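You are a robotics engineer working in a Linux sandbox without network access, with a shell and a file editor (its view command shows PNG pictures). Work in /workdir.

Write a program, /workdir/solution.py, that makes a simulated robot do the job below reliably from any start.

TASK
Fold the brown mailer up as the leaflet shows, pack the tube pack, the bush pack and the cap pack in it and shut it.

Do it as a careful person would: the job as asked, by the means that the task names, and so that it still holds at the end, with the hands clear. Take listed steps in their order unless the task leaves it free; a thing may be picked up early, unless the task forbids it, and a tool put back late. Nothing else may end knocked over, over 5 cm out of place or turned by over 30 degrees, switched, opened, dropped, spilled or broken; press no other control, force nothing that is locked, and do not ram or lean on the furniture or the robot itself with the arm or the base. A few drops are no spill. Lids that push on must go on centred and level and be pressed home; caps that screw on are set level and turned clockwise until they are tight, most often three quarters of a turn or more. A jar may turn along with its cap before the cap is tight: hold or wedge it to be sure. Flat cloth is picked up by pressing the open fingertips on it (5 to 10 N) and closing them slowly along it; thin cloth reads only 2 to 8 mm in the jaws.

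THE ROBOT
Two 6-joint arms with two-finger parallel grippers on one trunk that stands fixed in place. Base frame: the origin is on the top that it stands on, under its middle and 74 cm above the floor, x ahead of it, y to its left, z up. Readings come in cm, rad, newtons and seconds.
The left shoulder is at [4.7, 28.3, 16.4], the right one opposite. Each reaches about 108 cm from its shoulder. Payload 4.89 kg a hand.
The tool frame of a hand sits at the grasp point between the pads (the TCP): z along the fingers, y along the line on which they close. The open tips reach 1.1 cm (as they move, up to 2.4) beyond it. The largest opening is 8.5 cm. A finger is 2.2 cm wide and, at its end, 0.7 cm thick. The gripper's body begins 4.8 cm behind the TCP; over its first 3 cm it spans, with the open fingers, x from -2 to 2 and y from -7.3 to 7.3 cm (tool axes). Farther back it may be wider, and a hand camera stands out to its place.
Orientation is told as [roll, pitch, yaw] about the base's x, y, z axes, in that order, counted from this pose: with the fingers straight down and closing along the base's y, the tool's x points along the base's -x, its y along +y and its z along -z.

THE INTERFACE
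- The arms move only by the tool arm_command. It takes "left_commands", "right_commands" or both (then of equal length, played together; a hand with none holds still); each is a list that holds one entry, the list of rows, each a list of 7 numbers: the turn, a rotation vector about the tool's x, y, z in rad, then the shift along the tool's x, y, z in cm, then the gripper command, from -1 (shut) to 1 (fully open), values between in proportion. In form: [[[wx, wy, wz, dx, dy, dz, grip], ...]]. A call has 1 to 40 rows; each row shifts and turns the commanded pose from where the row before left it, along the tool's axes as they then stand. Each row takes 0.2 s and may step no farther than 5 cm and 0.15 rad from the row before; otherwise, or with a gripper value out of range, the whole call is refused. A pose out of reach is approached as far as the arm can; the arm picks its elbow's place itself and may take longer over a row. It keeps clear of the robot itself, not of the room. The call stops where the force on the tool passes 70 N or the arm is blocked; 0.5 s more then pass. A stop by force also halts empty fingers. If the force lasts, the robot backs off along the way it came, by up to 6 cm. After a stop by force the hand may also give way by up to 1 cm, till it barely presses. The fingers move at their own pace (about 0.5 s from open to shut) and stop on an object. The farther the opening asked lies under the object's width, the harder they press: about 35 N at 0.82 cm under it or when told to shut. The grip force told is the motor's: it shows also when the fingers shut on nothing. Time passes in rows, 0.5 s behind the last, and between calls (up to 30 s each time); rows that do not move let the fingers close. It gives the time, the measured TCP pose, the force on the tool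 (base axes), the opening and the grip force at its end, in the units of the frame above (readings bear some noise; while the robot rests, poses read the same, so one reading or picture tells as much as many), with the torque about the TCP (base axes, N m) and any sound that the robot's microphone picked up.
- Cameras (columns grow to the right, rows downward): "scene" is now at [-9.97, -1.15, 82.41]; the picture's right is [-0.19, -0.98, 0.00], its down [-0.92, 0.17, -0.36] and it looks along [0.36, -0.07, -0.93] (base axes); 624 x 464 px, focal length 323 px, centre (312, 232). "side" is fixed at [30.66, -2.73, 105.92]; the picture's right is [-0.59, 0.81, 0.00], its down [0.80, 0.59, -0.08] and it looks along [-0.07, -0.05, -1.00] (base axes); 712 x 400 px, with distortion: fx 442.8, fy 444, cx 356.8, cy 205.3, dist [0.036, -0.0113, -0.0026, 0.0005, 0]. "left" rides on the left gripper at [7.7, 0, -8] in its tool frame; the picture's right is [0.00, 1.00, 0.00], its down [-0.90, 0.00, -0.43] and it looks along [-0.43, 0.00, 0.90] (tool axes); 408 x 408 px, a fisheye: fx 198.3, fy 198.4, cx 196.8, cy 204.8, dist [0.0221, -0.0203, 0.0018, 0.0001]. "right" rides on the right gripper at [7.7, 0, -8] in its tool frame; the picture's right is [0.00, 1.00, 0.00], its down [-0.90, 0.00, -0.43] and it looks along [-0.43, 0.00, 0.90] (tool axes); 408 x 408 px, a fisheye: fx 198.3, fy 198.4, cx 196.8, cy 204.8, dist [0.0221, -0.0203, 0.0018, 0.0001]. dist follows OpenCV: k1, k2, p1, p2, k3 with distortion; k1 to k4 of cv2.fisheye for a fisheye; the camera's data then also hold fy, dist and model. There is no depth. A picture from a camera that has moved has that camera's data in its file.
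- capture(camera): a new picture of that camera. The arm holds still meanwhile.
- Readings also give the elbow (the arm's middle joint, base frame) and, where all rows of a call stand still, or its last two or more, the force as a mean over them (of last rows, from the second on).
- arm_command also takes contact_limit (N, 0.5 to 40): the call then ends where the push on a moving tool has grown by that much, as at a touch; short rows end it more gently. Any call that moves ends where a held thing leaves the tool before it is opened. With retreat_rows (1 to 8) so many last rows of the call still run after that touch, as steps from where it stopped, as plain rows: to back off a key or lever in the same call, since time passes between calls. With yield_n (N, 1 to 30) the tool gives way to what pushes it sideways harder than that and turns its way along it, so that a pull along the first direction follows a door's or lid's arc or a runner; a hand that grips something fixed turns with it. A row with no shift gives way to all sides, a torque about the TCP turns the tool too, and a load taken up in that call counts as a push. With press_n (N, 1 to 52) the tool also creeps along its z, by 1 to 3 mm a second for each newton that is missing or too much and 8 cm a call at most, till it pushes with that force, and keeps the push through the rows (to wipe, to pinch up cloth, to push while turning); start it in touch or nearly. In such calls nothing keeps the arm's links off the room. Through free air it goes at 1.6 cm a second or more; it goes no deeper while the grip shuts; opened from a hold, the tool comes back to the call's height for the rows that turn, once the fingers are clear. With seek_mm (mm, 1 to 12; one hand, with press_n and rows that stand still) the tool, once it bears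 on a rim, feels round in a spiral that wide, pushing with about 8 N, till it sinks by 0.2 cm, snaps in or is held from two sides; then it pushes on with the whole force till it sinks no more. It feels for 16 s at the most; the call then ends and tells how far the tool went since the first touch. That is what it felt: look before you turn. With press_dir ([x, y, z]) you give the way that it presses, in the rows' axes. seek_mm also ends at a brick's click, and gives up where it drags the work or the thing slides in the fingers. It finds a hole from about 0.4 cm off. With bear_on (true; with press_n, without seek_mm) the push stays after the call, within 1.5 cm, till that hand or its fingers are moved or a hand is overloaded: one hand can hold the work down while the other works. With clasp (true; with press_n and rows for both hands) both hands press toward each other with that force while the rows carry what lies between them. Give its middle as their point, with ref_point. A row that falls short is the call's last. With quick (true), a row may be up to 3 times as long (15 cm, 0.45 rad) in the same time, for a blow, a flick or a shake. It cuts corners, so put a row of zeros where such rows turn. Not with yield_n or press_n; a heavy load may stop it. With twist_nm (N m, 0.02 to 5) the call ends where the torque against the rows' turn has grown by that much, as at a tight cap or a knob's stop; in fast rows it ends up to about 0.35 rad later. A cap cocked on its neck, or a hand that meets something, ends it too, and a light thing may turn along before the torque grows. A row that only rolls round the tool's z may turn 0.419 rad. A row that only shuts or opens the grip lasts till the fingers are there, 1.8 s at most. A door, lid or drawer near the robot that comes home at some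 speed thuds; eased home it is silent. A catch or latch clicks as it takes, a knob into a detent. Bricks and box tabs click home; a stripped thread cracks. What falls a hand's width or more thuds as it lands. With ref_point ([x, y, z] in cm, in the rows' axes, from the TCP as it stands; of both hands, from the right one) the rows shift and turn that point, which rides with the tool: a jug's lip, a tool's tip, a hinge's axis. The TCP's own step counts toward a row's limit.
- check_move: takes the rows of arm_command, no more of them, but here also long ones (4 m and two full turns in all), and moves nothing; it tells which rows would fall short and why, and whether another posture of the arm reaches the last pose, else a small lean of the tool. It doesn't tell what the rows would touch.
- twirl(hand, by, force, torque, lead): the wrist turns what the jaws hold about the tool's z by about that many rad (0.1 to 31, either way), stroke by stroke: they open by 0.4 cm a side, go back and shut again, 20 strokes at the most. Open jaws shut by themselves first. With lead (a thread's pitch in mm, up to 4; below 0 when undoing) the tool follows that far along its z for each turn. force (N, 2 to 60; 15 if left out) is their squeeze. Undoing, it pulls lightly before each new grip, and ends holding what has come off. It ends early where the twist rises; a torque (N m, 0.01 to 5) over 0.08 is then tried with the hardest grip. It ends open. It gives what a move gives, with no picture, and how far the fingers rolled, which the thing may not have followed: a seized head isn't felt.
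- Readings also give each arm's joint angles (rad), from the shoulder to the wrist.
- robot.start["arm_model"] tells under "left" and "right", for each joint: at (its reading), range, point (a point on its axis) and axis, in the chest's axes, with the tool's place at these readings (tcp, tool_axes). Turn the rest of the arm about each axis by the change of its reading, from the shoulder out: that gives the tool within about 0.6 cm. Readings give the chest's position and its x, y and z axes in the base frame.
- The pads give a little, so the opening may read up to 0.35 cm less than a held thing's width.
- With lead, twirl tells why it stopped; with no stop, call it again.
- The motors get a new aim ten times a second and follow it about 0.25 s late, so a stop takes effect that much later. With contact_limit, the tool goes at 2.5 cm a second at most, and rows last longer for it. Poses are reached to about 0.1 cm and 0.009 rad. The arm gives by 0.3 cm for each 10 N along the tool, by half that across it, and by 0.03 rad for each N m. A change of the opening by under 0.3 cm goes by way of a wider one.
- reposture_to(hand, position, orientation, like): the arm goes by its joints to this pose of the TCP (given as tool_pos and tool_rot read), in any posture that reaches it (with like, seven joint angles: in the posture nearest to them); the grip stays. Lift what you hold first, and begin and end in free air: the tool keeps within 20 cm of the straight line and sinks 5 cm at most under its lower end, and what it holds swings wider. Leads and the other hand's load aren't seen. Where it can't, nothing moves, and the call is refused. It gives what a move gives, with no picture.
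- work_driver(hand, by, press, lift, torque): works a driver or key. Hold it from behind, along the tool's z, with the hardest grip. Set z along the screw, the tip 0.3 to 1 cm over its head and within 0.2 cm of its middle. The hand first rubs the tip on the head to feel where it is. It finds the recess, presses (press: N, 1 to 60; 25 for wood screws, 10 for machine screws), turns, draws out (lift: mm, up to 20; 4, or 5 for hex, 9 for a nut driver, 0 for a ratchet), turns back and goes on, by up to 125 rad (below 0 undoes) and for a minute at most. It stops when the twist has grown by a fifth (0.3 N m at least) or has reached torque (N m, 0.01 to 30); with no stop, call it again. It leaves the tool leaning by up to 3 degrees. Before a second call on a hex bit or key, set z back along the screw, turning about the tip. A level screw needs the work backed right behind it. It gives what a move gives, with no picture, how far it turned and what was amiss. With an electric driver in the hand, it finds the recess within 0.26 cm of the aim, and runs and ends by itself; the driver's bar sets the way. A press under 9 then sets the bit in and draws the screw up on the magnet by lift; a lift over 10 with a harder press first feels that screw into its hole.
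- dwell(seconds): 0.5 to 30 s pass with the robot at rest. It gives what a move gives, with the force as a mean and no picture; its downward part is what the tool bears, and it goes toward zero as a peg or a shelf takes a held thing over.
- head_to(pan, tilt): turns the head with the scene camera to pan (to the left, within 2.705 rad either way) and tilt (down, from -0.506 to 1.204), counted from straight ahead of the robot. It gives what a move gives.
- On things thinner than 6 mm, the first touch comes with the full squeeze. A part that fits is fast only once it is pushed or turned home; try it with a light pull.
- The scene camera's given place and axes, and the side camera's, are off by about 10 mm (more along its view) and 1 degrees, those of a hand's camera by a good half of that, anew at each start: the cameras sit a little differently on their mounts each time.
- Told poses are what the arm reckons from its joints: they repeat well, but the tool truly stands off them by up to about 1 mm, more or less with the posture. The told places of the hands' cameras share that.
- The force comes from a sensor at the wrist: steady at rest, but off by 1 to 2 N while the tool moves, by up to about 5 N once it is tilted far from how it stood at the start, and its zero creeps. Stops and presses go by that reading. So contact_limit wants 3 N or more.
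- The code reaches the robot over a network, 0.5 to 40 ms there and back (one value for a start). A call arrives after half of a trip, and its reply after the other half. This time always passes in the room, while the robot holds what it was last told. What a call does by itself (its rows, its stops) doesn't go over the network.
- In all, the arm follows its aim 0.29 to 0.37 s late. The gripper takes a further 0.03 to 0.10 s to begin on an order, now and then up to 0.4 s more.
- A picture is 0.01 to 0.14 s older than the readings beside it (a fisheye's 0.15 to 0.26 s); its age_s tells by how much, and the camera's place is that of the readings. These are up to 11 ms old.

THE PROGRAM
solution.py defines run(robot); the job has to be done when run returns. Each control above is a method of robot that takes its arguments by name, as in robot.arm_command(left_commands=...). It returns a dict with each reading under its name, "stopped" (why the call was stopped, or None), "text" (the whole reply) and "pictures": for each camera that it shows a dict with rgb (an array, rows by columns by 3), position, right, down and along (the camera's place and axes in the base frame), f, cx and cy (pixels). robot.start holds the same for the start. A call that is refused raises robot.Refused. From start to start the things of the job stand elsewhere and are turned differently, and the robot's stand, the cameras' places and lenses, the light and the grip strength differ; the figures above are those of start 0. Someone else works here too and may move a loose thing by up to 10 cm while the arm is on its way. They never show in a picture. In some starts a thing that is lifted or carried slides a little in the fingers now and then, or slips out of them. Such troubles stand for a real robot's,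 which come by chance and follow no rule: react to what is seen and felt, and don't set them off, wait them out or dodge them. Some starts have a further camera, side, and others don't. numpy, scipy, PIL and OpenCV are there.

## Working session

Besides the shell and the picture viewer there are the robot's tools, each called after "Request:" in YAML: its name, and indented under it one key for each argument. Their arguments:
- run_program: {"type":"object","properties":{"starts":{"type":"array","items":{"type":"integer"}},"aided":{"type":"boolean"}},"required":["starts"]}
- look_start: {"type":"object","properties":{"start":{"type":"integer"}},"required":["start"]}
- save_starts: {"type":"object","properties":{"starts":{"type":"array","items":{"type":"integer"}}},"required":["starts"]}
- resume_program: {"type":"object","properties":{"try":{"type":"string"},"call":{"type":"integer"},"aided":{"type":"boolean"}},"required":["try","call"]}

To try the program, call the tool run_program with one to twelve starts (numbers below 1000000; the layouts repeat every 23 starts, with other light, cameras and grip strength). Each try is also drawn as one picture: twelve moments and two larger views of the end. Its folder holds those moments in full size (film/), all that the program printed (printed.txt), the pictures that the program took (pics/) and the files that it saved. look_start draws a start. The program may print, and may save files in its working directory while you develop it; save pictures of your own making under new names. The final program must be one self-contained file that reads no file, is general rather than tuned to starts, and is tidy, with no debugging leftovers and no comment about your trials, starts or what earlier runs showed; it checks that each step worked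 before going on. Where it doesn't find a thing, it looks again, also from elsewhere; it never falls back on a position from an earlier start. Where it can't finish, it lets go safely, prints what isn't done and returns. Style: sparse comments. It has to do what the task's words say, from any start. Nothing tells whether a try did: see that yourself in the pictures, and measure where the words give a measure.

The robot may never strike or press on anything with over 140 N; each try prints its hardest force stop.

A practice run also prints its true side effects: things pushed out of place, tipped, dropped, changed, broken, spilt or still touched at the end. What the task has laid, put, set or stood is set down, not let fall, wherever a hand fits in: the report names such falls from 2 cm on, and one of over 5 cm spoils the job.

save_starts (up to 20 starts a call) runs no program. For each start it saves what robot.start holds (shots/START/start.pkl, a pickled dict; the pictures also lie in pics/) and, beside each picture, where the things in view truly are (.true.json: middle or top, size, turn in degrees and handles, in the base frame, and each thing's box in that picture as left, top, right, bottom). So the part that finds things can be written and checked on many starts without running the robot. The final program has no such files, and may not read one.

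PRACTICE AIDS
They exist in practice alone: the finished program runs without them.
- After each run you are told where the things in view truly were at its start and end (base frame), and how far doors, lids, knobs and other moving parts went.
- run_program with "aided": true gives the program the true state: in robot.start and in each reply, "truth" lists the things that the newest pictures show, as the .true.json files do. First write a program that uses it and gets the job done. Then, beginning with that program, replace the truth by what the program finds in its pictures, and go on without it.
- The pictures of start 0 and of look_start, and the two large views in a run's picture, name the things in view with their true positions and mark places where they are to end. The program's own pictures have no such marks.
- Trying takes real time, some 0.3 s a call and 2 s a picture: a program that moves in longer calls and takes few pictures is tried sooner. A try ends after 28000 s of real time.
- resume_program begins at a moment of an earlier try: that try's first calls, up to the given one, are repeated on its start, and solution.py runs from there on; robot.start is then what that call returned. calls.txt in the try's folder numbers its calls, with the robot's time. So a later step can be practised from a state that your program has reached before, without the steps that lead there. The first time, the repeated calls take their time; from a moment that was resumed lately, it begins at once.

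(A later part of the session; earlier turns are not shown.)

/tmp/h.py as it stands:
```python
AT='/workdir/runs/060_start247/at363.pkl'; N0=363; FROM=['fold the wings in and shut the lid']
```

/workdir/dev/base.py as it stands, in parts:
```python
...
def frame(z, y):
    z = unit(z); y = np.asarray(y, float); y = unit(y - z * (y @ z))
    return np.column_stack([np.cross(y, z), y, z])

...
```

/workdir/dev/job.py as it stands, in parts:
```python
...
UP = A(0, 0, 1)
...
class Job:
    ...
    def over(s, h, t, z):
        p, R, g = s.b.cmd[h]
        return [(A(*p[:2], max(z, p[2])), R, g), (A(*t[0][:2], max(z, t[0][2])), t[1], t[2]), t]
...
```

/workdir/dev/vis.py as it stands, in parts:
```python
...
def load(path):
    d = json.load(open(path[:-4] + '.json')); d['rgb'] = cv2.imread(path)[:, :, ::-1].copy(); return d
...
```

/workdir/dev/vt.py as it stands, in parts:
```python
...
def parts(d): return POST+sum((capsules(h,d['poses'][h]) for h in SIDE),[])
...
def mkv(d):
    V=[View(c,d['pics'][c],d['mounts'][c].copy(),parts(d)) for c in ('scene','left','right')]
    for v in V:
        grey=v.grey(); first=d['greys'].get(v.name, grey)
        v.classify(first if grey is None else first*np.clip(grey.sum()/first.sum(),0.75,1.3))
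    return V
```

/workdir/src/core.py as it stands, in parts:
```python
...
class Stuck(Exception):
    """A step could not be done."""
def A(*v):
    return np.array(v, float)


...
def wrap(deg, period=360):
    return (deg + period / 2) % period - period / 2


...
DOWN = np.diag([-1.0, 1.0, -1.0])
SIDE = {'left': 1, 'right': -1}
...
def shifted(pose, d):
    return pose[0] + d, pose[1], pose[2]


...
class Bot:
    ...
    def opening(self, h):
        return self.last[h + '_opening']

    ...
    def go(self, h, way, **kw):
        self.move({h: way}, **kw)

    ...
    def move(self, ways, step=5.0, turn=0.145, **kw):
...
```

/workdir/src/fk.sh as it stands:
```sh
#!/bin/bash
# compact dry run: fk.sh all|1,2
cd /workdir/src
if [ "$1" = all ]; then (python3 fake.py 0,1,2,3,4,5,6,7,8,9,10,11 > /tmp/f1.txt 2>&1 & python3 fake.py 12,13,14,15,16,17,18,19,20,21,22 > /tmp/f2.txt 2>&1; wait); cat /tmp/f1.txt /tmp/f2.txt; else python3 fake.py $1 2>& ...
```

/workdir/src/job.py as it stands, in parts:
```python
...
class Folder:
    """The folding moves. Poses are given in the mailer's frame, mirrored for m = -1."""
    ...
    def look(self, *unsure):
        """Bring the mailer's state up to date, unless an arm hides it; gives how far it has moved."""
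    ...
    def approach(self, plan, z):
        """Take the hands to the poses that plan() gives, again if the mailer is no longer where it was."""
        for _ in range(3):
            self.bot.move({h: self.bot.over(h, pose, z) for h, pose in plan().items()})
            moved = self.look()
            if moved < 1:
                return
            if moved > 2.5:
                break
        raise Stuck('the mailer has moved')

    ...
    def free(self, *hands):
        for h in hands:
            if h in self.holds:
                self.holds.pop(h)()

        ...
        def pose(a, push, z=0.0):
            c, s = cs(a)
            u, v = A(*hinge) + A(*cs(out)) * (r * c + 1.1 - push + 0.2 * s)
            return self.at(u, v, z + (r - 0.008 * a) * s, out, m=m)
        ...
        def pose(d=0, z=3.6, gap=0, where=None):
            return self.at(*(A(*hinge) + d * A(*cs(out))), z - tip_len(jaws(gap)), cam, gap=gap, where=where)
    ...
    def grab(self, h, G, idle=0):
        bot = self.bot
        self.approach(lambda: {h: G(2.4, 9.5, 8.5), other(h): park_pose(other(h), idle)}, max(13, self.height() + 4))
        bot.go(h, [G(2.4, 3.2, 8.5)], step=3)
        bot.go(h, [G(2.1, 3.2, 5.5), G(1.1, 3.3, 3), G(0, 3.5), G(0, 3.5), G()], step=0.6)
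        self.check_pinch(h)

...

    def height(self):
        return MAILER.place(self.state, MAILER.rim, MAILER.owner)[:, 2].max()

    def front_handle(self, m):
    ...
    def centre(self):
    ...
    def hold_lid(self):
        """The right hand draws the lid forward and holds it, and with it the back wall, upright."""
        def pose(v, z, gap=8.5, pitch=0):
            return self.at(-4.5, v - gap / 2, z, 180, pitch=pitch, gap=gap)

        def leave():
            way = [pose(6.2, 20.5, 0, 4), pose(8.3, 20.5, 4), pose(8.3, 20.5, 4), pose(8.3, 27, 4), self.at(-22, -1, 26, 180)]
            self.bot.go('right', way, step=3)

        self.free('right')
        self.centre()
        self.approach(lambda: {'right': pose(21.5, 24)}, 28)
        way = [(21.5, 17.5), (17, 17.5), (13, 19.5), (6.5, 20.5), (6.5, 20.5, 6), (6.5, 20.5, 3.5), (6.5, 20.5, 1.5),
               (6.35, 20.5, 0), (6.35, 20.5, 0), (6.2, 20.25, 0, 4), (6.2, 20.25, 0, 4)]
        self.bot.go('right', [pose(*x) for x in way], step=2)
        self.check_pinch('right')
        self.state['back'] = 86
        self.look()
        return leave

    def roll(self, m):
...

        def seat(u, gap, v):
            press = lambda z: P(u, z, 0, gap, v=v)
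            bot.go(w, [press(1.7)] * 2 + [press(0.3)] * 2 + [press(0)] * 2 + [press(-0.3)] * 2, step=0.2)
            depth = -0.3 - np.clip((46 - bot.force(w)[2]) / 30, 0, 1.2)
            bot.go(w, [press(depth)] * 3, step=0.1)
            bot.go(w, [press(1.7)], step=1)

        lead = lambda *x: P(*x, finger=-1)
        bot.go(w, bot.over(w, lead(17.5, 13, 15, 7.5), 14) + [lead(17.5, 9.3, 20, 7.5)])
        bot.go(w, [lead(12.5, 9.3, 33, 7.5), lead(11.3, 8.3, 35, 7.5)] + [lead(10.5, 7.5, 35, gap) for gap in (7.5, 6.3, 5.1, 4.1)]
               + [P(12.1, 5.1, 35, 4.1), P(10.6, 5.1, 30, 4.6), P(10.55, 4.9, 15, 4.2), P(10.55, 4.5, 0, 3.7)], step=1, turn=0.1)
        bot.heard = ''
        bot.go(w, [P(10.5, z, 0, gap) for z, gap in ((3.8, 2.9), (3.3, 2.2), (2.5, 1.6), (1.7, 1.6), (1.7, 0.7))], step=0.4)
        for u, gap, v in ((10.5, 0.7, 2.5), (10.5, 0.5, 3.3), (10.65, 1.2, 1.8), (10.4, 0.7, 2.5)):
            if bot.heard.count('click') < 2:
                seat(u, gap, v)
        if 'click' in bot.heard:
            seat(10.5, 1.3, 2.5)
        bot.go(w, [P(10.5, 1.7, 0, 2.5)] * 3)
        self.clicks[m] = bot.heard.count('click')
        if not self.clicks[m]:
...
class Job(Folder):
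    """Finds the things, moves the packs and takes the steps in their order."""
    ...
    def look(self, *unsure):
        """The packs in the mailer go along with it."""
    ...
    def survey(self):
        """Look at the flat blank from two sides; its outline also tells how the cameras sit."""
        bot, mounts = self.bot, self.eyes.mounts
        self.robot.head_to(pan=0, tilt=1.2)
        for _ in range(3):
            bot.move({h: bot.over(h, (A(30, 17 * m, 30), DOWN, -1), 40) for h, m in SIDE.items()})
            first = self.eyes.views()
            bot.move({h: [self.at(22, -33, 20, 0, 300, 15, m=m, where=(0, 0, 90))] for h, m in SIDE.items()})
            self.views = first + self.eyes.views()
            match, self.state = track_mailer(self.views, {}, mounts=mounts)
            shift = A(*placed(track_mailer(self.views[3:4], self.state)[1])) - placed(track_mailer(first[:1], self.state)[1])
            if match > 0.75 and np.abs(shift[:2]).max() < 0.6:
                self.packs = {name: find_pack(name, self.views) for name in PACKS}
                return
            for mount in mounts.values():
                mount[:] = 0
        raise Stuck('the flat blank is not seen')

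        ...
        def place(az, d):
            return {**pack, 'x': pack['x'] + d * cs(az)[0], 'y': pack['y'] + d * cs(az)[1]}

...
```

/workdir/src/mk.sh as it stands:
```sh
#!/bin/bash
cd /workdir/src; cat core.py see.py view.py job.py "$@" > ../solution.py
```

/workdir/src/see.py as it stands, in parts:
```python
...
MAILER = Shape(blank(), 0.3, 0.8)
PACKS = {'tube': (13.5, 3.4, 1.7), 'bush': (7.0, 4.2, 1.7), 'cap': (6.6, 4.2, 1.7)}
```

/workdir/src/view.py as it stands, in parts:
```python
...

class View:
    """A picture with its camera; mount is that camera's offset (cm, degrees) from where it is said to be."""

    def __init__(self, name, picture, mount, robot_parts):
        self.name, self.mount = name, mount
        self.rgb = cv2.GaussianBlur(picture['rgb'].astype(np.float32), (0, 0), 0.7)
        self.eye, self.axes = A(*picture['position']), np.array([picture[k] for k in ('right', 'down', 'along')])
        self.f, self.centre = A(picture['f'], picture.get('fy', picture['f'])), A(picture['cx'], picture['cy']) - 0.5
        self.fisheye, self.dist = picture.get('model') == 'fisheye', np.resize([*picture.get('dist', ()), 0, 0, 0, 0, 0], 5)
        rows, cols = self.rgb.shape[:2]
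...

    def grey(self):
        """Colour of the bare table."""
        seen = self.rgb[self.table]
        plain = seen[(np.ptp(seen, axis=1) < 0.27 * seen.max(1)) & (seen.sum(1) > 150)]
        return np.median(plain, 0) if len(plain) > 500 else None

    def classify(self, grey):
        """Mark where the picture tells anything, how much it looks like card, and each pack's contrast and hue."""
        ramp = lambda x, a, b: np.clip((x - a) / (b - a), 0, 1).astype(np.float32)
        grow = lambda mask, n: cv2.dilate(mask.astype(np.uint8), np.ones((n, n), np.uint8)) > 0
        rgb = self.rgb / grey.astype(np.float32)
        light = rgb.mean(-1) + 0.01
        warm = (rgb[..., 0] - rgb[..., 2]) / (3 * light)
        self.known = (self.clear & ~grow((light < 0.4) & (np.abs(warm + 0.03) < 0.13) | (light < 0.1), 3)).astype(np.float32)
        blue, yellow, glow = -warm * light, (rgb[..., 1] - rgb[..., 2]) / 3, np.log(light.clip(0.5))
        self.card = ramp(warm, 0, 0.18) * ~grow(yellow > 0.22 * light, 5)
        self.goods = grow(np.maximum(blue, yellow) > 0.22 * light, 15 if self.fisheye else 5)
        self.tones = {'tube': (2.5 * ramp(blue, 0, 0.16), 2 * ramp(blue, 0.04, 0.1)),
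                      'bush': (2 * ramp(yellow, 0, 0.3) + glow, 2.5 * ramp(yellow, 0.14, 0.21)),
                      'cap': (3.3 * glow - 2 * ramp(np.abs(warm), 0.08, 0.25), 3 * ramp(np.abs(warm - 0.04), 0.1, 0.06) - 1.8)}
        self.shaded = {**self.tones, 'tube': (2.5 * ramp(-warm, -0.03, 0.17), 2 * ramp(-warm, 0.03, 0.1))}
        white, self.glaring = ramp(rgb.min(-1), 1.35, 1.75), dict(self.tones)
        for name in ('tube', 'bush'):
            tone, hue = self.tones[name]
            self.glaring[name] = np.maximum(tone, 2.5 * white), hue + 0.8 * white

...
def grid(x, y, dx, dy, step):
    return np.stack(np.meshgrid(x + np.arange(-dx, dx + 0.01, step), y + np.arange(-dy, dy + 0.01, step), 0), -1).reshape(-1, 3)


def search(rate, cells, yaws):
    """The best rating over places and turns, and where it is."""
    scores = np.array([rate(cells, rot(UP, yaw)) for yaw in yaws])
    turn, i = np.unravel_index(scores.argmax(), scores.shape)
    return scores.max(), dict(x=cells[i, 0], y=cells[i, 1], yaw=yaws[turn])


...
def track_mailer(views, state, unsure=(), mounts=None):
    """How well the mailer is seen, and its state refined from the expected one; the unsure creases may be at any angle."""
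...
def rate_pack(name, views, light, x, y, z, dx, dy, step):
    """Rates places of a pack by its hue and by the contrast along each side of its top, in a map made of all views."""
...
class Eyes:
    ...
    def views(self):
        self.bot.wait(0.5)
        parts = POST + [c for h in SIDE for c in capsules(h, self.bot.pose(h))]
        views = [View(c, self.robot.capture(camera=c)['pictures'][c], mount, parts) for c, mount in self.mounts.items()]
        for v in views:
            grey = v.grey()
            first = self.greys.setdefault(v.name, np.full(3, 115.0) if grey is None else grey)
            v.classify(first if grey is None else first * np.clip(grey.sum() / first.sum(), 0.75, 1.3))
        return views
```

View /workdir/pics/m.png

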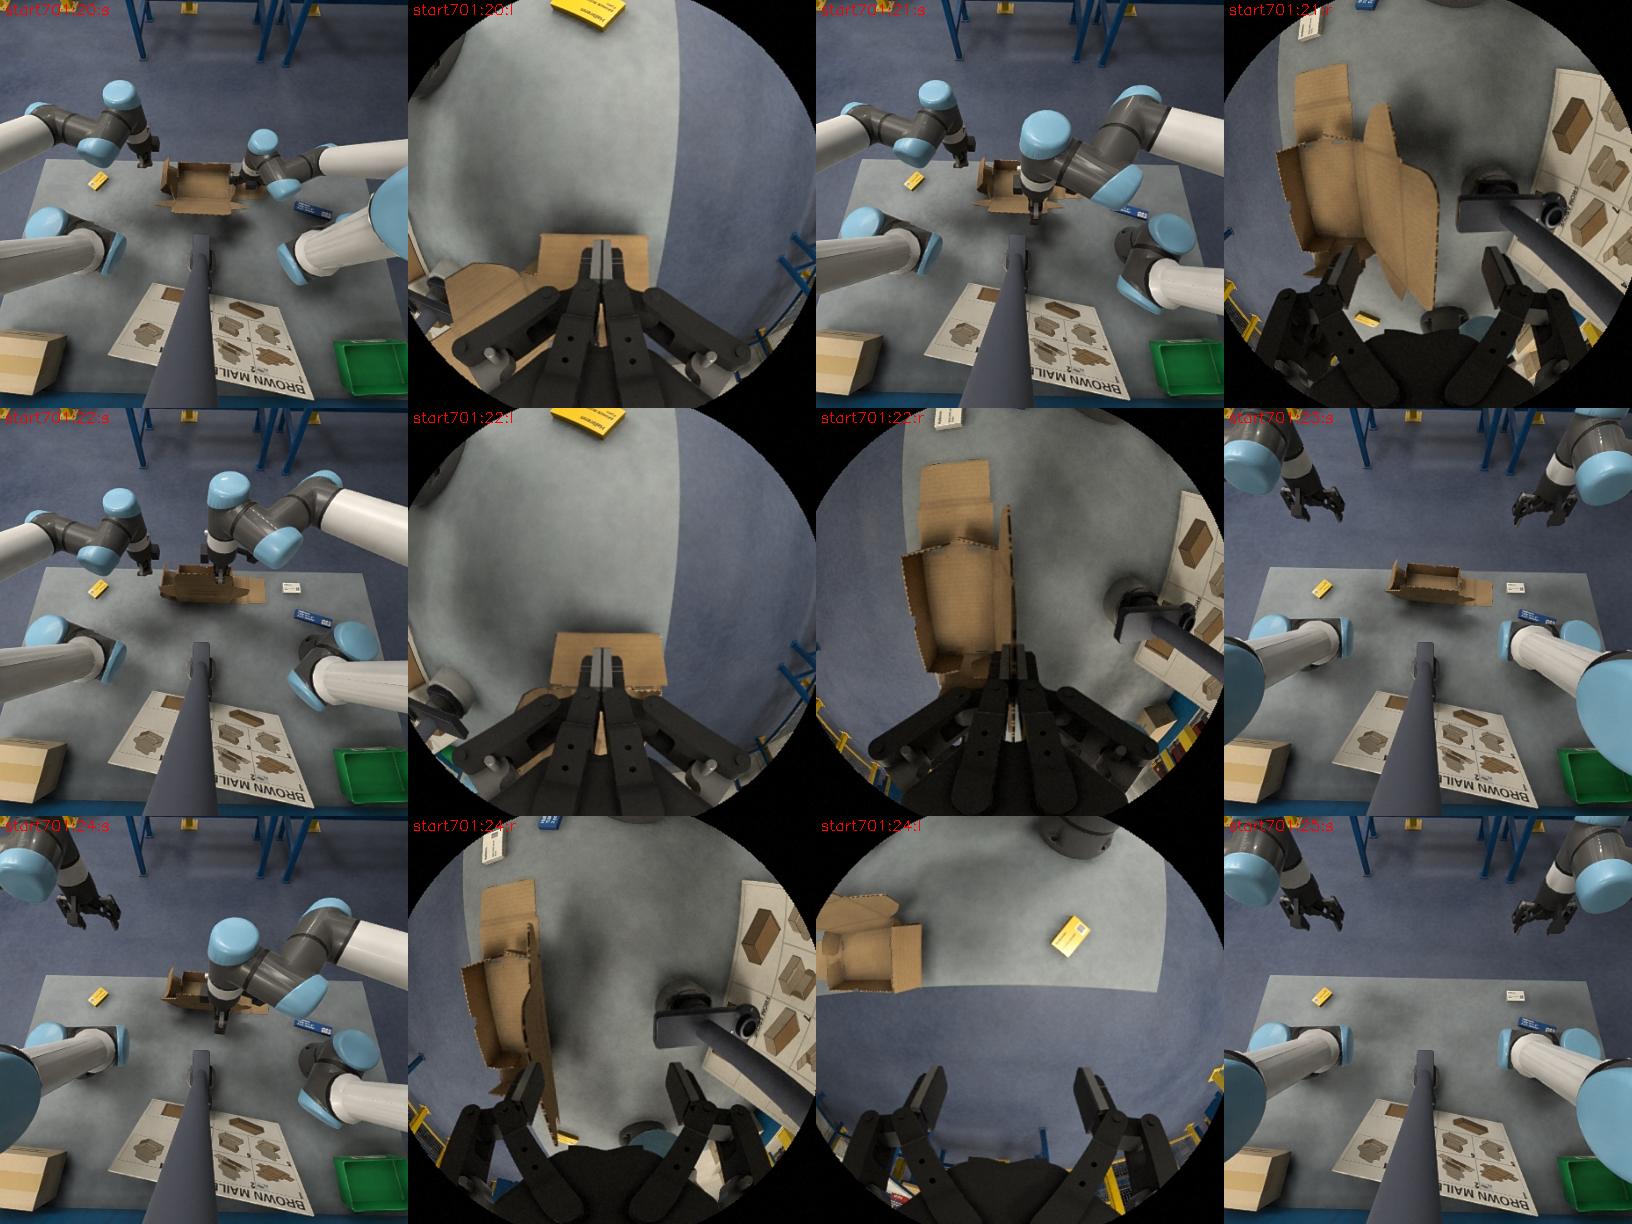

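```bash
cd /workdir; for D in runs/06[045]_*; do echo "${D#runs/}: $(grep -E 'hold_lid\+14|roll\+18 l' $D/log.txt | cut -d' ' -f3- | tr '\n' '|')"; done; grep -n -E "back_ear|front_ear|BE\+" runs/065_start701/log.txt | head -30
```

```text
060_start245: r F-0,1,3 op0.29 @31.3,-0.4,91 BA=82 LI=4 TU=7 O+=36   |l F0,-0,3 FE+=90 BE+=90 O+=90 T+=6 I+=122   |
060_start247: r op0.28 @30.0,-0.4,90 BA=83 LI=4 TU=6 O+=36   |l BE+=89 O+=87 T+=6 I+=123   |
060_start249: r op0.30 BA=85 LI=4 TU=5 BE+=79 O+=38   |l FE+=90 BE+=90 O+=90 T+=6 I+=122   |
060_start250: r op0.29 @31.3,-0.2,90 BA=82 LI=4 TU=7 O+=36   |l @30.9,-0.3,90 BE+=90 O+=90 T+=6 I+=123   |
060_start251: r op0.30 @30.3,-0.5,92 BA=84 LI=4 TU=6 BE+=77 O+=37   |l F1,2,2 @30.0,-0.6,91 FE+=90 BE+=90 O+=90 T+=6 I+=122   |
060_start252: r F0,-0,3 op0.28 @31.2,-0.4,92 BA=81 LI=5 TU=8 O+=35   |l FE+=89 BE+=89 O+=88 T+=6 I+=123   |
060_start460: r op0.29 @30.7,-0.5,92 BA=82 LI=4 TU=7 O+=36   |l FE+=90 BE+=90 O+=90 T+=6 I+=122   |
060_start461: r op0.27 @31.8,-0.6,91 BA=83 LI=4 TU=6 BE+=75 O+=35   |l FE+=90 BE+=90 O+=90 T+=6 I+=122   |
060_start463: r op0.27 @31.1,-0.2,92 BA=82 LI=4 TU=7 O+=35   |l BE+=90 O+=90 T+=6 I+=122   |
060_start465: r F0,-2,3 op0.28 @31.5,-0.2,91 BA=83 LI=4 TU=7 BE+=75 O+=36   |l FE+=90 BE+=90 O+=90 T+=6 I+=121   |
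060_start467: r op0.27 BA=83 LI=4 TU=4 O+=36   |l F-2,2,4 @29.8,-0.7,91 FE+=89 BE+=89 O+=88 T+=6 I+=127   |
060_start476: r op0.27 @31.4,-0.2,92 BA=82 LI=4 TU=7 O+=36   |l FE+=89 BE+=89 O+=88 T+=6 I+=123   |
064_start690: r F0,-0,3 op0.27 @31.7,-0.3,93 BA=80 LI=5 TU=8 O+=32   |l F-0,-2,3 FE+=89 BE+=89 O+=88 T+=6 I+=123   |
064_start691: r op0.29 @30.4,-0.5,91 BA=83 TU=7 BE+=75 O+=36   |l F-1,1,3 @30.1,-0.6,90 FE+=89 BE+=89 O+=88 T+=5 I+=124   |
064_start692: r F-0,-1,3 op0.29 @31.2,-0.8,90 BA=82 LI=4 TU=7 O+=35   |l FE+=89 BE+=89 O+=88 T+=6 I+=124   |
064_start693: r F-0,-0,3 op0.27 @31.4,-0.4,92 BA=82 LI=4 TU=8 O+=35   |l op3.51 BE+=89 O+=89 T+=6 I+=125   |
064_start695: 
064_start698: r e-0.1,-0.0,0.3 F0,0,4 op0.28 @32.1,-0.4,92 BA=82 LI=4 TU=7 O+=33   |l F2,3,3 op3.84 FE+=96 BE+=94 O+=91 T+=6 I+=120   |
064_start699: 
064_start700: r op0.29 BA=84 LI=3 TU=5 BE+=78 O+=37   |l @29.7,-0.5,91 FE+=89 BE+=89 O+=89 T+=6 I+=123   |
064_start704: r op0.28 @31.6,-0.6,92 BA=81 LI=4 TU=8 O+=36   |l @31.2,-0.7,92 FE+=89 BE+=89 O+=89 T+=6 I+=122   |
064_start707: r op0.27 @31.4,-0.2,91 BA=81 LI=4 TU=8 O+=35   |l @31.0,-0.4,91 BE+=89 O+=88 T+=6 I+=122   |
064_start708: r e0.1,0.0,0.3 F1,1,4 op0.26 @31.5,-1.1,91 BA=80 LI=4 TU=9 O+=33   |l @31.2,-1.3,91 FE+=89 BE+=89 O+=88 T+=6 I+=123   |
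064_start710: r F0,-2,3 op0.28 @32.0,-0.4,90 BA=81 LI=5 TU=8 O+=34   |l BE+=89 O+=88 T+=5 I+=124   |
065_start694: r op0.29 BA=83 LI=4 TU=4 O+=33   |l @30.0,-0.4,92 FE+=89 BE+=89 O+=89 T+=6 I+=128   |
065_start695: r op0.28 @31.1,-1.0,91 BA=83 LI=4 TU=6 O+=36   |l FE+=90 BE+=90 O+=90 T+=6 I+=122   |
065_start696: r op0.27 @30.4,-0.2,91 BA=84 LI=4 TU=6 BE+=77 O+=36   |l F-3,1,-1 @30.0,-0.5,90 FE+=89 BE+=89 O+=87 T+=6 I+=123   |
065_start697: r op0.29 @30.5,-0.4,92 BA=83 LI=4 TU=4 BE+=75 O+=35   |l @30.4,-0.9,91 FE+=89 BE+=89 O+=88 T+=6 I+=126   |
065_start699: r F0,0,3 op0.30 @31.8,-0.8,85 BA=81 LI=4 TU=8 O+=34   |l F-2,1,4 BE+=89 O+=88 T+=6 I+=122   |
065_start701: r F-0,-0,4 op0.27 @31.5,-0.5,89 BA=81 LI=5 TU=8 O+=32   |l e0.0,0.2,0.9 F-7,13,31 op6.09 @31.1,-1.2,89 BE+=86 O+=76 T+=-13 I+=88   |r @56.1,11.2,53  heard: thud |
065_start702: r op0.27 @30.0,-0.4,92 BA=84 LI=4 TU=6 O+=36   |l F-2,3,7 @29.7,-0.5,91 FE+=90 BE+=90 O+=90 T+=5 I+=122   |
065_start703: r F1,-1,3 op0.27 @32.0,-0.6,92 BA=81 LI=4 TU=8 O+=36   |l F-2,2,3 FE+=89 BE+=89 O+=89 T+=6 I+=123   |
065_start705: r op0.28 @30.8,-0.3,92 BA=83 LI=4 TU=7 O+=36   |l FE+=89 BE+=89 O+=89 T+=5 I+=124   |
065_start706: 
065_start707: r op0.27 @30.0,-0.4,90 BA=84 LI=4 TU=6 BE+=77 O+=36   |l @29.6,-0.6,90 BE+=90 O+=90 T+=6 I+=122   |
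065_start709: r op0.29 @30.3,-0.5,92 BA=84 LI=4 TU=6 BE+=77 O+=36   |l @29.9,-0.7,91 FE+=90 BE+=90 O+=90 T+=6 I+=122   |
64:#93 back_ear+11 r   
65:#94 back_ear+12 r BE-=130   
66:#96 back_ear+15 r BE-=74   
69:#101 front_ear+9 r FR=86   
70:#102 front_ear+10 r F-1,4,-1 BA=62 FE-=148   
71:#104 front_ear+12 r FE-=85   
79:#120 back_ear+11 l   
80:#121 back_ear+12 l FR=92 BA=44 BE+=123   
81:#123 back_ear+15 l BE+=69   
82:#127 look 16 q0.91 err 0.08,-0.02,-0.3  ?BE+=75 
84:#128 front_ear+9 l   
85:#129 front_ear+10 l F-4,2,1 BA=56 FE+=150   
86:#131 front_ear+12 l FE+=94   
105:#154 crease_inner+10 l BE+=73 T+=9 I+=143   
106:#155 crease_inner+11 l BE+=69 T+=1 I+=73   
111:#162 crease_outer+6 l F-0,5,1 BE+=90 O+=90 I+=74   
112:#163 crease_outer+7 l BE+=69 O+=43   
121:#180 roll+18 l e0.0,0.2,0.9 F-7,13,31 op6.09 @31.1,-1.2,89 BE+=86 O+=76 T+=-13 I+=88   
122:#181 roll+21 l e-0.1,0.3,0.4 F-8,14,18 op7.07 BE+=82 O+=60 T+=-9 I+=120   
123:#182 seat+2 l e0.1,-0.2,1.6 F-18,-1,55 op7.65 BE+=93 O+=64 T+=-3 I+=116   
125:#184 seat+5 l op7.68 @31.4,-0.6,89 BE+=84   
138:#196 withdraw+5 l @31.6,-1.8,85 BA=75 BE+=71 O+=42 I+=74   
```

```bash
cd /workdir; cat > dev/k14.py <<'E'
exec(open('/workdir/dev/vt.py').read())
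import os
for r in sys.argv[1:]:
    L=sorted(glob.glob(f'/workdir/runs/{r}/look*.pkl'))
    out={c:[] for c in ('scene','left','right')}
    for f in L[:2]+L[2::4]:
        d=pickle.load(open(f,'rb'))
        for c in out:
            v=View(c,d['pics'][c],d['mounts'][c].copy(),parts(d)); seen=v.rgb[v.table]; seen=seen[seen.sum(1)>150]
            if len(seen)<500: out[c].append('   --   '); continue
            w=(seen[:,0]-seen[:,2])/seen.sum(1); a=np.percentile(w,15); k=np.abs(w-a)<0.06
            out[c].append('%+.2f/%2d'%(np.median(w[k]),min(99,100*k.mean())))
    print(r)
    for c in out: print('  ',c[0],' '.join(out[c]))
E
python3 dev/k14.py 065_start706 060_start476 064_start708 065_start705 060_start465 064_start700
```

```text
065_start706
   s -0.01/57 -0.01/56 -0.01/57
   l -0.01/67 -0.02/89 -0.01/67
   r -0.07/35 -0.07/26 -0.07/35
060_start476
   s -0.05/56 -0.05/56 -0.05/53 -0.05/73 -0.05/55 -0.05/79 -0.05/81 -0.05/79 -0.05/89 -0.05/87 -0.05/91 -0.05/88 -0.05/86 -0.05/83
   l -0.07/67 -0.07/89 -0.07/83 -0.07/93 -0.07/86 +0.12/97 -0.07/20 -0.07/65 -0.07/88 -0.07/40 -0.07/82 -0.07/98 -0.07/49 -0.07/86
   r -0.06/34 -0.07/25 -0.07/33 -0.07/94 -0.07/32 -0.07/65 -0.07/67 -0.07/34 -0.07/58 -0.07/99 -0.06/21 -0.06/86 -0.07/90 -0.06/88
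064_start708
   s -0.04/49 -0.04/48 -0.04/47 -0.04/51 -0.04/48 -0.04/42 -0.04/49 -0.04/80 -0.04/79 -0.04/80 -0.04/83 -0.03/85 -0.04/89 -0.04/85 -0.04/86
   l -0.03/35 -0.03/32 -0.03/32 -0.03/32 -0.03/33 -0.03/53 +0.15/92 -0.03/25 -0.03/66 -0.03/93 -0.03/34 -0.03/89 -0.03/85 -0.03/44 -0.03/51
   r -0.07/62 -0.07/83 -0.07/96 -0.07/92 -0.07/79 -0.07/48 -0.07/57 -0.07/60 -0.06/30 -0.06/29 -0.07/77 -0.07/80 -0.07/24 -0.07/85 -0.07/58
065_start705
   s -0.01/57 -0.01/51 -0.01/52 -0.01/58 -0.01/76 -0.01/73 -0.01/71 -0.01/85 -0.01/88 -0.01/88 -0.01/89 -0.01/85
   l -0.04/63 -0.04/88 -0.04/79 -0.04/20 -0.04/24 -0.04/58 -0.04/94 -0.04/36 -0.04/36 -0.04/92 -0.04/43 -0.04/76
   r -0.06/41 -0.06/39 -0.06/38 -0.06/60 -0.06/67 -0.06/36 -0.06/34 -0.06/86 -0.06/45 -0.06/84 -0.06/87 -0.06/79
060_start465
   s -0.02/52 -0.02/52 -0.02/50 -0.02/70 -0.02/51 -0.02/66 -0.02/68 -0.02/66 -0.02/69 -0.02/91 -0.02/90 -0.02/92 -0.02/95 -0.02/96 -0.02/93
   l +0.05/32 +0.05/28 +0.05/29 +0.05/91 +0.05/32 +0.23/99 +0.05/26 +0.05/21 +0.05/76 +0.05/95 +0.05/45 +0.05/14 +0.05/84 +0.05/25 +0.05/43
   r -0.01/63 -0.01/86 -0.01/86 -0.01/85 -0.01/75 -0.01/26 -0.01/56 -0.01/70 -0.01/31 -0.01/76 -0.01/87 -0.01/77 -0.01/20 -0.01/88 -0.01/91
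064_start700
   s -0.06/60 -0.06/56 -0.06/59 -0.06/76 -0.06/73 -0.06/72 -0.06/89 -0.06/88 -0.06/95 -0.06/92 -0.06/95 -0.05/87 -0.05/84 -0.06/83
   l -0.04/51 -0.04/67 -0.04/17 -0.04/28 -0.04/23 -0.04/73 -0.04/91 -0.04/37 -0.04/80 -0.04/94 -0.04/82 -0.04/46 -0.04/78 -0.04/85
   r -0.05/53 -0.05/72 -0.05/52 -0.06/63 -0.05/77 -0.06/37 -0.05/71 -0.05/96 -0.05/19 -0.05/86 -0.05/86 -0.05/90 -0.05/55 -0.05/90
```

```bash
cd /workdir/src; cp job.py job_065.py.bak; cp view.py view_065.py.bak; python3 - <<'E'
s=open('view.py').read()
a=s.index('    def grey(self):'); b=s.index('    def classify(')
s=s[:a]+'''    def grey(self, first=None):
        """Colour of the bare table: at first the coolest that there is much of, later that one in this picture's light."""
        seen = self.rgb[self.table]
        if first is None:
            seen = seen[seen.sum(1) > 0.5 * np.median(seen.sum(1))]
            return np.median(seen[warmth(seen) < np.percentile(warmth(seen), 12) + 0.06], 0)
        light = seen[np.abs(warmth(seen) - warmth(first)) < 0.06].sum(1) / first.sum()
        light = light[light > 0.45]
        return first * (np.clip(np.median(light), 0.75, 1.3) if len(light) > 500 else 1)

'''+s[b:]
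s=s.replace('''class View:
''','''def warmth(rgb):
    return (rgb[..., 0] - rgb[..., 2]) / (rgb.sum(-1) + 0.03)


class View:
''')
s=s.replace('''        light = rgb.mean(-1) + 0.01
        warm = (rgb[..., 0] - rgb[..., 2]) / (3 * light)
''','''        light, warm = rgb.mean(-1) + 0.01, warmth(rgb)
''')
s=s.replace('''            grey = v.grey()
            first = self.greys.setdefault(v.name, np.full(3, 115.0) if grey is None else grey)
            v.classify(first if grey is None else first * np.clip(grey.sum() / first.sum(), 0.75, 1.3))
''','''            if v.name not in self.greys:
                self.greys[v.name] = v.grey()
            v.classify(v.grey(self.greys[v.name]))
''')
open('view.py','w').write(s)
s=open('../dev/vt.py').read()
s=s.replace('''        grey=v.grey(); first=d['greys'].get(v.name, grey)
        v.classify(first if grey is None else first*np.clip(grey.sum()/first.sum(),0.75,1.3))''','''        v.classify(v.grey(d['greys'][v.name]))''')
open('../dev/vt.py','w').write(s)
E
cat > ../dev/k15.py <<'E'
exec(open('/workdir/dev/vt.py').read())
import os
placed=lambda s:(s['x'],s['y'],s['yaw'])
for r in sys.argv[1:]:
    r=os.path.basename(r)
    try: d0,d1=look(r,0),look(r,1)
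    except Exception: continue
    mounts={c:np.zeros(6) for c in ('scene','left','right')}; greys={}; V=[]
    for d in (d0,d1):
        for c in mounts:
            v=View(c,d['pics'][c],mounts[c],parts(d))
            if c not in greys: greys[c]=v.grey()
            v.classify(v.grey(greys[c])); V.append(v)
    m,s=track_mailer(V,{},mounts=mounts); T=d1['known']
    out='%s q%.2f'%(r,m)
    if 'x' in T: out+=' err %.2f %.2f %.1f'%(s['x']-T['x'],s['y']-T['y'],wrap(s['yaw']-T['yaw']))
    out+=' dgrey %d'%max(np.abs(greys[c]-d0['greys'][c]).max() for c in greys)
    th={**d0['things'],**d1['things']}
    for n in PACKS:
        sc,p=search(rate_pack(n,V,'tones',18,0,0,28,68,0.7),grid(18,0,28,68,0.7),np.arange(0,180,7.5)); t=th.get(n+' pack')
        out+=' | %s %.2f'%(n,sc)+(' e%.1f'%np.hypot(p['x']-t['centre'][0],p['y']-t['centre'][1]) if t else '')
    print(out,flush=True)
E
cd ..; (python3 dev/k15.py runs/065_* > /tmp/a.txt 2>&1 &  python3 dev/k15.py runs/064_* > /tmp/b.txt 2>&1; wait); cat /tmp/a.txt /tmp/b.txt
```

```text
065_start694 q0.85 err 0.06 0.03 0.6 dgrey 1 | tube 0.76 e0.5 | bush 0.77 e0.4 | cap 0.89 e0.4
065_start695 q0.93 err -0.07 0.07 -0.6 dgrey 1 | tube 0.82 e0.2 | bush 0.84 e0.1 | cap 0.90 e0.2
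065_start696 q0.94 err -0.02 -0.05 0.4 dgrey 1 | tube 0.88 e0.1 | bush 0.89 e0.6 | cap 0.89 e0.2
065_start697 q0.91 err 0.13 -0.04 -0.3 dgrey 2 | tube 0.77 e0.2 | bush 0.85 e0.0 | cap 0.95 e0.3
065_start699 q0.91 err 0.10 -0.10 -0.5 dgrey 1 | tube 0.86 e0.5 | bush 0.77 e0.5 | cap 0.90 e0.4
065_start701 q0.92 err 0.18 0.05 0.1 dgrey 0 | tube 0.76 e0.1 | bush 0.84 e0.3 | cap 0.88 e0.6
065_start702 q0.93 err -0.03 -0.13 -0.2 dgrey 0 | tube 0.82 e0.4 | bush 0.78 e0.6 | cap 0.92 e0.0
065_start703 q0.94 err 0.18 -0.08 0.2 dgrey 0 | tube 0.87 e0.3 | bush 0.92 e0.4 | cap 0.85 e0.5
065_start705 q0.87 err 0.02 0.06 0.7 dgrey 2 | tube 0.87 e0.4 | bush 0.87 e0.2 | cap 0.86 e0.4
065_start706 q0.84 err 0.01 0.05 0.6 dgrey 17 | tube 0.82 e0.5 | bush 0.82 e0.6 | cap 0.91 e0.6
065_start707 q0.89 err 0.15 -0.03 0.5 dgrey 1 | tube 0.89 e0.6 | bush 0.80 e0.2 | cap 0.91 e0.2
065_start709 q0.94 err -0.02 0.02 -0.4 dgrey 0 | tube 0.83 e0.5 | bush 0.83 e0.2 | cap 0.95 e0.4
064_start690 q0.89 err 0.15 0.17 -0.1 dgrey 2 | tube 0.89 e0.7 | bush 0.84 e0.2 | cap 0.93 e0.4
064_start691 q0.92 err 0.14 0.23 -0.0 dgrey 0 | tube 0.87 e0.7 | bush 0.89 e0.4 | cap 0.96 e0.3
064_start692 q0.92 err 0.20 0.05 -0.0 dgrey 0 | tube 0.80 e0.0 | bush 0.88 e0.1 | cap 0.94 e0.4
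064_start693 q0.89 err 0.01 0.03 -0.4 dgrey 2 | tube 0.81 e0.3 | bush 0.84 e0.3 | cap 0.88 e0.4
064_start695 q0.93 err -0.08 0.05 -0.6 dgrey 1 | tube 0.82 e0.2 | bush 0.83 e0.1 | cap 0.90 e0.2
064_start698 q0.88 err 0.02 -0.11 0.6 dgrey 1 | tube 0.84 e0.1 | bush 0.87 e0.4 | cap 0.94 e0.3
064_start699 q0.91 err 0.10 -0.10 -0.5 dgrey 0 | tube 0.86 e0.5 | bush 0.78 e0.5 | cap 0.90 e0.4
064_start700 q0.92 err -0.04 -0.12 -0.4 dgrey 1 | tube 0.85 e0.5 | bush 0.87 e0.1 | cap 0.92 e0.6
064_start704 q0.91 err 0.04 -0.02 -0.4 dgrey 0 | tube 0.85 e0.4 | bush 0.86 e0.4 | cap 0.95 e0.1
064_start707 q0.89 err 0.15 -0.03 0.5 dgrey 1 | tube 0.88 e0.6 | bush 0.80 e0.2 | cap 0.91 e0.2
064_start708 q0.94 err 0.25 0.45 -0.4 dgrey 3 | tube 0.82 e0.4 | bush 0.85 e0.7 | cap 0.93 e0.4
064_start710 q0.94 err 0.06 0.06 0.5 dgrey 1 | tube 0.90 e0.0 | bush 0.89 e0.5 | cap 0.94 e0.2
```

```bash
cd /workdir/src; python3 - <<'E'
s=open('job.py').read()
s=s.replace('''    def height(self):
        return MAILER.place(self.state, MAILER.rim, MAILER.owner)[:, 2].max()
''','''    def summit(self):
        """The mailer's highest point, in its own frame."""
        P = MAILER.place({**self.state, 'x': 0, 'y': 0, 'yaw': 0}, MAILER.rim, MAILER.owner)
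        return P[P[:, 2].argmax()]
''')
s=s.replace("max(13, self.height() + 4))","max(13, self.summit()[2] + 4))")
s=s.replace('''        self.free('right')
        self.centre()
        self.approach(lambda: {'right': pose(21.5, 24)}, 28)
        way = [(21.5, 17.5), (17, 17.5), (13, 19.5), (6.5, 20.5), (6.5, 20.5, 6), (6.5, 20.5, 3.5), (6.5, 20.5, 1.5),
               (6.35, 20.5, 0), (6.35, 20.5, 0), (6.2, 20.25, 0, 4), (6.2, 20.25, 0, 4)]
        self.bot.go('right', [pose(*x) for x in way], step=2)
''','''        def behind(v=21.5, z=17.5):
            _, edge, top = self.summit()
            return min(v, edge + 4), max(z, top - 3.4)

        self.free('right')
        self.centre()
        if self.retry:
            self.look('back')
        self.approach(lambda: {'right': shifted(pose(*behind()), 6.5 * UP)}, 28)
        way = [behind(), behind(17), behind(13, 19.5)] + [(6.5, 20.5, gap) for gap in (8.5, 6, 3.5, 1.5)]
        way += [(6.35, 20.5, 0)] * 2 + [(6.2, 20.25, 0, 4)] * 2
        self.bot.go('right', [pose(*x) for x in way], step=2)
''')
s=s.replace('''        lead = lambda *x: P(*x, finger=-1)
        bot.go(w, bot.over(w, lead(17.5, 13, 15, 7.5), 14) + [lead(17.5, 9.3, 20, 7.5)])
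''','''        if m > 0:  # The back ear has come down on the outer wall: lifting the wall pushes it aside.
            edge = self.edge((10.33, -1), 0, 7.33)
            bot.go(w, bot.over(w, edge(25, -1.5, -1), 0) + [edge(a, 0, -1) for a in range(25, 81, 5)], step=3)
            bot.go(w, [edge(80, -2), edge(80, -7), edge(80, -7, 5)], step=3)
            self.look()
        lead = lambda *x: P(*x, finger=-1)
        bot.go(w, bot.over(w, lead(17.5, 13, 15, 7.5), 14) + [lead(17.5, 8.7, 20, 7.5)])
''')
s=s.replace('''        bot.heard = ''
        bot.go(w, [P(10.5, z, 0, gap)''','''        if bot.opening(w) > 4.8:
            raise Stuck('the inner wall has not turned down')
        bot.heard = ''
        bot.go(w, [P(10.5, z, 0, gap)''')
s=s.replace('''        for _ in range(3):
            bot.move({h: bot.over(h, (A(30, 17 * m, 30), DOWN, -1), 40) for h, m in SIDE.items()})
''','''        for y, z in ((17, 30), (26, 32), (20, 35)):
            bot.move({h: bot.over(h, (A(30, y * m, z), DOWN, -1), 40) for h, m in SIDE.items()})
''')
s=s.replace("if match > 0.75 and np.abs(shift[:2]).max() < 0.6:","if match > 0.68 and np.abs(shift[:2]).max() < 0.6:")
s=s.replace('''            for mount in mounts.values():
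                mount[:] = 0
''','''            self.eyes = Eyes(self.robot, bot)
''').replace("        bot, mounts = self.bot, self.eyes.mounts\n","        bot = self.bot\n").replace("track_mailer(self.views, {}, mounts=mounts)","track_mailer(self.views, {}, mounts=self.eyes.mounts)")
open('job.py','w').write(s)
E
grep -n "height()" *.py; cat res.sh; cat x5.py; ./mk.sh dev.py x1.py; ./fk.sh 0,3 | tail -20; ls ../runs/065_start701/at*
```

```text
#!/bin/bash
# res.sh RUN NNN [extras]: build for resuming
cd /workdir/src; W=$(grep -E "^== .* #$((10#$2)) " ../runs/$1/log.txt | tail -1 | sed -E 's/^== (.*) try .*/\1/')
echo "AT='/workdir/runs/$1/at$2.pkl'; N0=$((10#$2)); FROM=['$W']" > /tmp/h.py; cat /tmp/h.py; ./mk.sh dev.py x1.py x5.py /tmp/h.py "${@:3}"
def restore(robot, path):
    global JOB
    d = pickle.load(open(path, 'rb')); robot.things = truth(robot.start); robot.seen = {}; JOB = j = Job(robot)
    j.state, j.packs, j.clicks, j.ground, j.bot.cmd = d['state'], d['packs'], d['clicks'], d['ground'], d['cmd']
    j.eyes.mounts, j.eyes.greys = d['mounts'], d['greys']; j.survey = lambda: None
    for h in d['holds']: j.holds[h] = (lambda h=h: j.withdraw(h))
    for m in (1, -1):
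        if j.clicks[m]: j.state.update(finished(m))
    j.out_of_way = lambda name: True; robot.n = N0
    return j
def main(robot):
    j = restore(robot, AT)
    try: j.run(); log('DONE t=%.0f' % j.bot.last['clock'])
    except Stuck: log('FAILED', j.todo); j.back_off()
_step5 = Job.step
def _skipstep(s, words, *a):
    if FROM and words != FROM[0]: return
    FROM.clear(); _step5(s, words, *a)
Job.step = _skipstep
 | 0: t=541 | 3: t=519 | 
../runs/065_start701/at011.pkl
../runs/065_start701/at037.pkl
../runs/065_start701/at053.pkl
../runs/065_start701/at074.pkl
../runs/065_start701/at092.pkl
../runs/065_start701/at100.pkl
../runs/065_start701/at108.pkl
../runs/065_start701/at127.pkl
../runs/065_start701/at135.pkl
../runs/065_start701/at147.pkl
../runs/065_start701/at159.pkl
../runs/065_start701/at167.pkl
../runs/065_start701/at201.pkl
```

```bash
cd /workdir/src; cat > x8.py <<'E'
_step8 = Job.step
def _until(s, words, *a):
    if not FROM and words == UNTIL: raise Stuck('end of test')
    _step8(s, words, *a)
Job.step = _until
E
echo "UNTIL='crease an inner wall'" > /tmp/u.py; ./res.sh 065_start701 167 x8.py /tmp/u.py
```

```text
AT='/workdir/runs/065_start701/at167.pkl'; N0=167; FROM=['roll a side wall over the ears']
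```

Request:
resume_program:
  try: "065_start701"
  call: 167
  aided: true

```text
start 701: the program ran to its end; ended at 366 s after 35 calls; force stops 0; side effects: none; picture: runs/066_start701/film.png
truly, at the start (base frame, cm): brown mailer middle [22.5, 7.4, 0.2], turned 106.0 degrees; tube pack middle [19.4, -41.3, 0.9], turned -107.0 degrees; brown mailer inside top [22.1, 7.3, 0.3], turned 106.0 degrees; bush pack middle [29.8, 40.9, 0.9], turned 144.0 degrees; cap pack middle [29.5, 30.4, 0.9], turned 43.0 degrees; brown mailer left front ear middle [34.7, -2.1, 0.2], turned to -0.0 degrees (shut 90.0, open 0.0); brown mailer left inner wall middle [28.3, -12.4, 0.2], turned to 0.0 degrees (shut 90.0, open 0.0); brown mailer left wall top middle [27.3, -9.1, 0.2], turned to 0.0 degrees (shut 90.0, open 0.0); brown mailer left outer wall middle [26.3, -5.6, 0.2], turned to -0.0 degrees (shut 90.0, open 0.0); brown mailer front wall middle [31.3, 10.0, 0.2], turned to 0.0 degrees (shut 90.0, open 0.0)
truly, at the end (base frame, cm): brown mailer middle [30.1, -0.7, 0.2], turned 88.0 degrees; tube pack middle [19.4, -41.3, 0.9], turned -107.0 degrees; brown mailer inside top [29.7, -0.7, 0.3], turned 88.0 degrees; bush pack middle [29.8, 40.9, 0.9], turned 144.0 degrees; cap pack middle [31.8, -34.5, 0.9], turned -90.0 degrees; brown mailer left lid wing middle [22.8, -12.1, 12.4], turned to 0.3 degrees (shut 90.0, open 0.0); brown mailer right lid wing middle [23.5, 11.1, 12.4], turned to 0.0 degrees (shut 90.0, open 0.0); brown mailer left inner wall middle [29.5, -21.4, 0.2], turned to 0.2 degrees (shut 90.0, open 0.0); brown mailer right wall top middle [30.4, 9.3, 6.7], turned to 88.4 degrees (shut 90.0, open 0.0); brown mailer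 left front ear middle [33.3, -11.0, 3.5], turned to 84.8 degrees (shut 90.0, open 0.0); brown mailer left wall top middle [29.6, -17.9, 0.2], turned to -0.2 degrees (shut 90.0, open 0.0); brown mailer right front ear middle [33.9, 9.2, 3.5], turned to 89.5 degrees (shut 90.0, open 0.0); brown mailer right outer wall middle [30.4, 9.7, 3.4], turned to 89.5 degrees (shut 90.0, open 0.0); brown mailer tuck flap middle [22.6, -0.5, 21.0], turned to 1.5 degrees (shut 90.0, open 0.0); brown mailer left back ear middle [26.1, -11.3, 3.5], turned to 73.3 degrees (shut 90.0, open 0.0); brown mailer left outer wall middle [29.7, -14.3, 0.2], turned to 0.5 degrees (shut 90.0, open 0.0)
truly, parts that move: brown mailer left front ear turns from 90 (shut) to 0 (open) degrees: -0 at the start, -26.5 to 147.6 on the way, 84.8 at the end; brown mailer left inner wall turns from 90 (shut) to 0 (open) degrees: 0 at the start, 0 to 0.4 on the way, 0.2 at the end; brown mailer left wall top turns from 90 (shut) to 0 (open) degrees: 0 at the start, -0.4 to 0 on the way, -0.2 at the end; brown mailer left outer wall turns from 90 (shut) to 0 (open) degrees: -0 at the start, -1.9 to 0.5 on the way, 0.5 at the end; brown mailer front wall turns from 90 (shut) to 0 (open) degrees: 0 at the start, -18 to 147.7 on the way, 85 at the end; brown mailer right front ear turns from 90 (shut) to 0 (open) degrees: -0 at the start, -26.5 to 149.5 on the way, 89.5 at the end; brown mailer right outer wall turns from 90 (shut) to 0 (open) degrees: -0 at the start, -0.1 to 90.5 on the way, 89.5 at the end; brown mailer right wall top turns from 90 (shut) to 0 (open) degrees: 0 at the start, -0.2 to 90.8 on the way, 88.4 at the end
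```

```bash
cd /workdir; cat runs/066_start701/log.txt; cd src; cat > /tmp/u.py <<'E'
UNTIL='crease an inner wall'
_hl=Folder.hold_lid
def _h2(s):
    s.retry=max(s.retry,1); return _hl(s)
Folder.hold_lid=_h2
E
./res.sh 065_start701 201 x8.py /tmp/u.py
```

```text
== roll a side wall over the ears try 0 #167 t=302
#168 withdraw+5 r @29.9,-0.2,89 FE+=86 BE+=69 O+=42 I+=74 FE-=85 BE-=74   
#169 hold_lid+17 r FR=86 BA=57   
#173 look 0 q0.90 err -0.09,-0.07,-0.6   
#174 hold_lid+20 r op0.27 @31.4,-0.6,89 BA=80 LI=5 TU=8 O+=32   
#178 look 1 q0.87 err -0.00,0.05,-0.9   
#179 roll+18 l @31.0,-0.7,88 BE+=87 O+=77   
#180 roll+19 l BE+=77 O+=42   
#184 look 2 q0.87 err -0.05,0.02,-0.0   
#185 roll+22 l   
#186 roll+23 l @30.7,-0.7,88 BA=83 FE+=89 BE+=89 O+=88 T+=6 I+=124   
#187 roll+28 l F-0,2,9 op0.95 T+=57   
#188 seat+2 l e0.2,0.0,0.7 F-5,1,26 op0.95 T+=81 I+=100  heard: click, click 
#189 seat+4 l e0.3,0.0,1.2 F-7,3,44 op0.95 T+=89 I+=92   
#190 seat+5 l e-0.1,0.2,-0.4 F0,5,-4 op0.95 @30.5,-0.4,88 TU=6   
#191 seat+2 l e0.1,0.0,0.6 F-3,-1,26 @30.2,-0.6,89   
#192 seat+4 l e0.2,-0.0,1.2 F-8,2,42   
#193 seat+5 l   
#194 roll+34 l   
#195 hold_wall+1 l op0.95   
#196 leave+2 r LI=1   
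#200 look 3 q0.94 err 0.18,0.28,-0.4   
   STUCK end of test
FAILED roll a side wall over the ears
#201 withdraw+5 l TU=2   
#202 park+6 l r   
real 121
AT='/workdir/runs/065_start701/at201.pkl'; N0=201; FROM=['roll a side wall over the ears']
```

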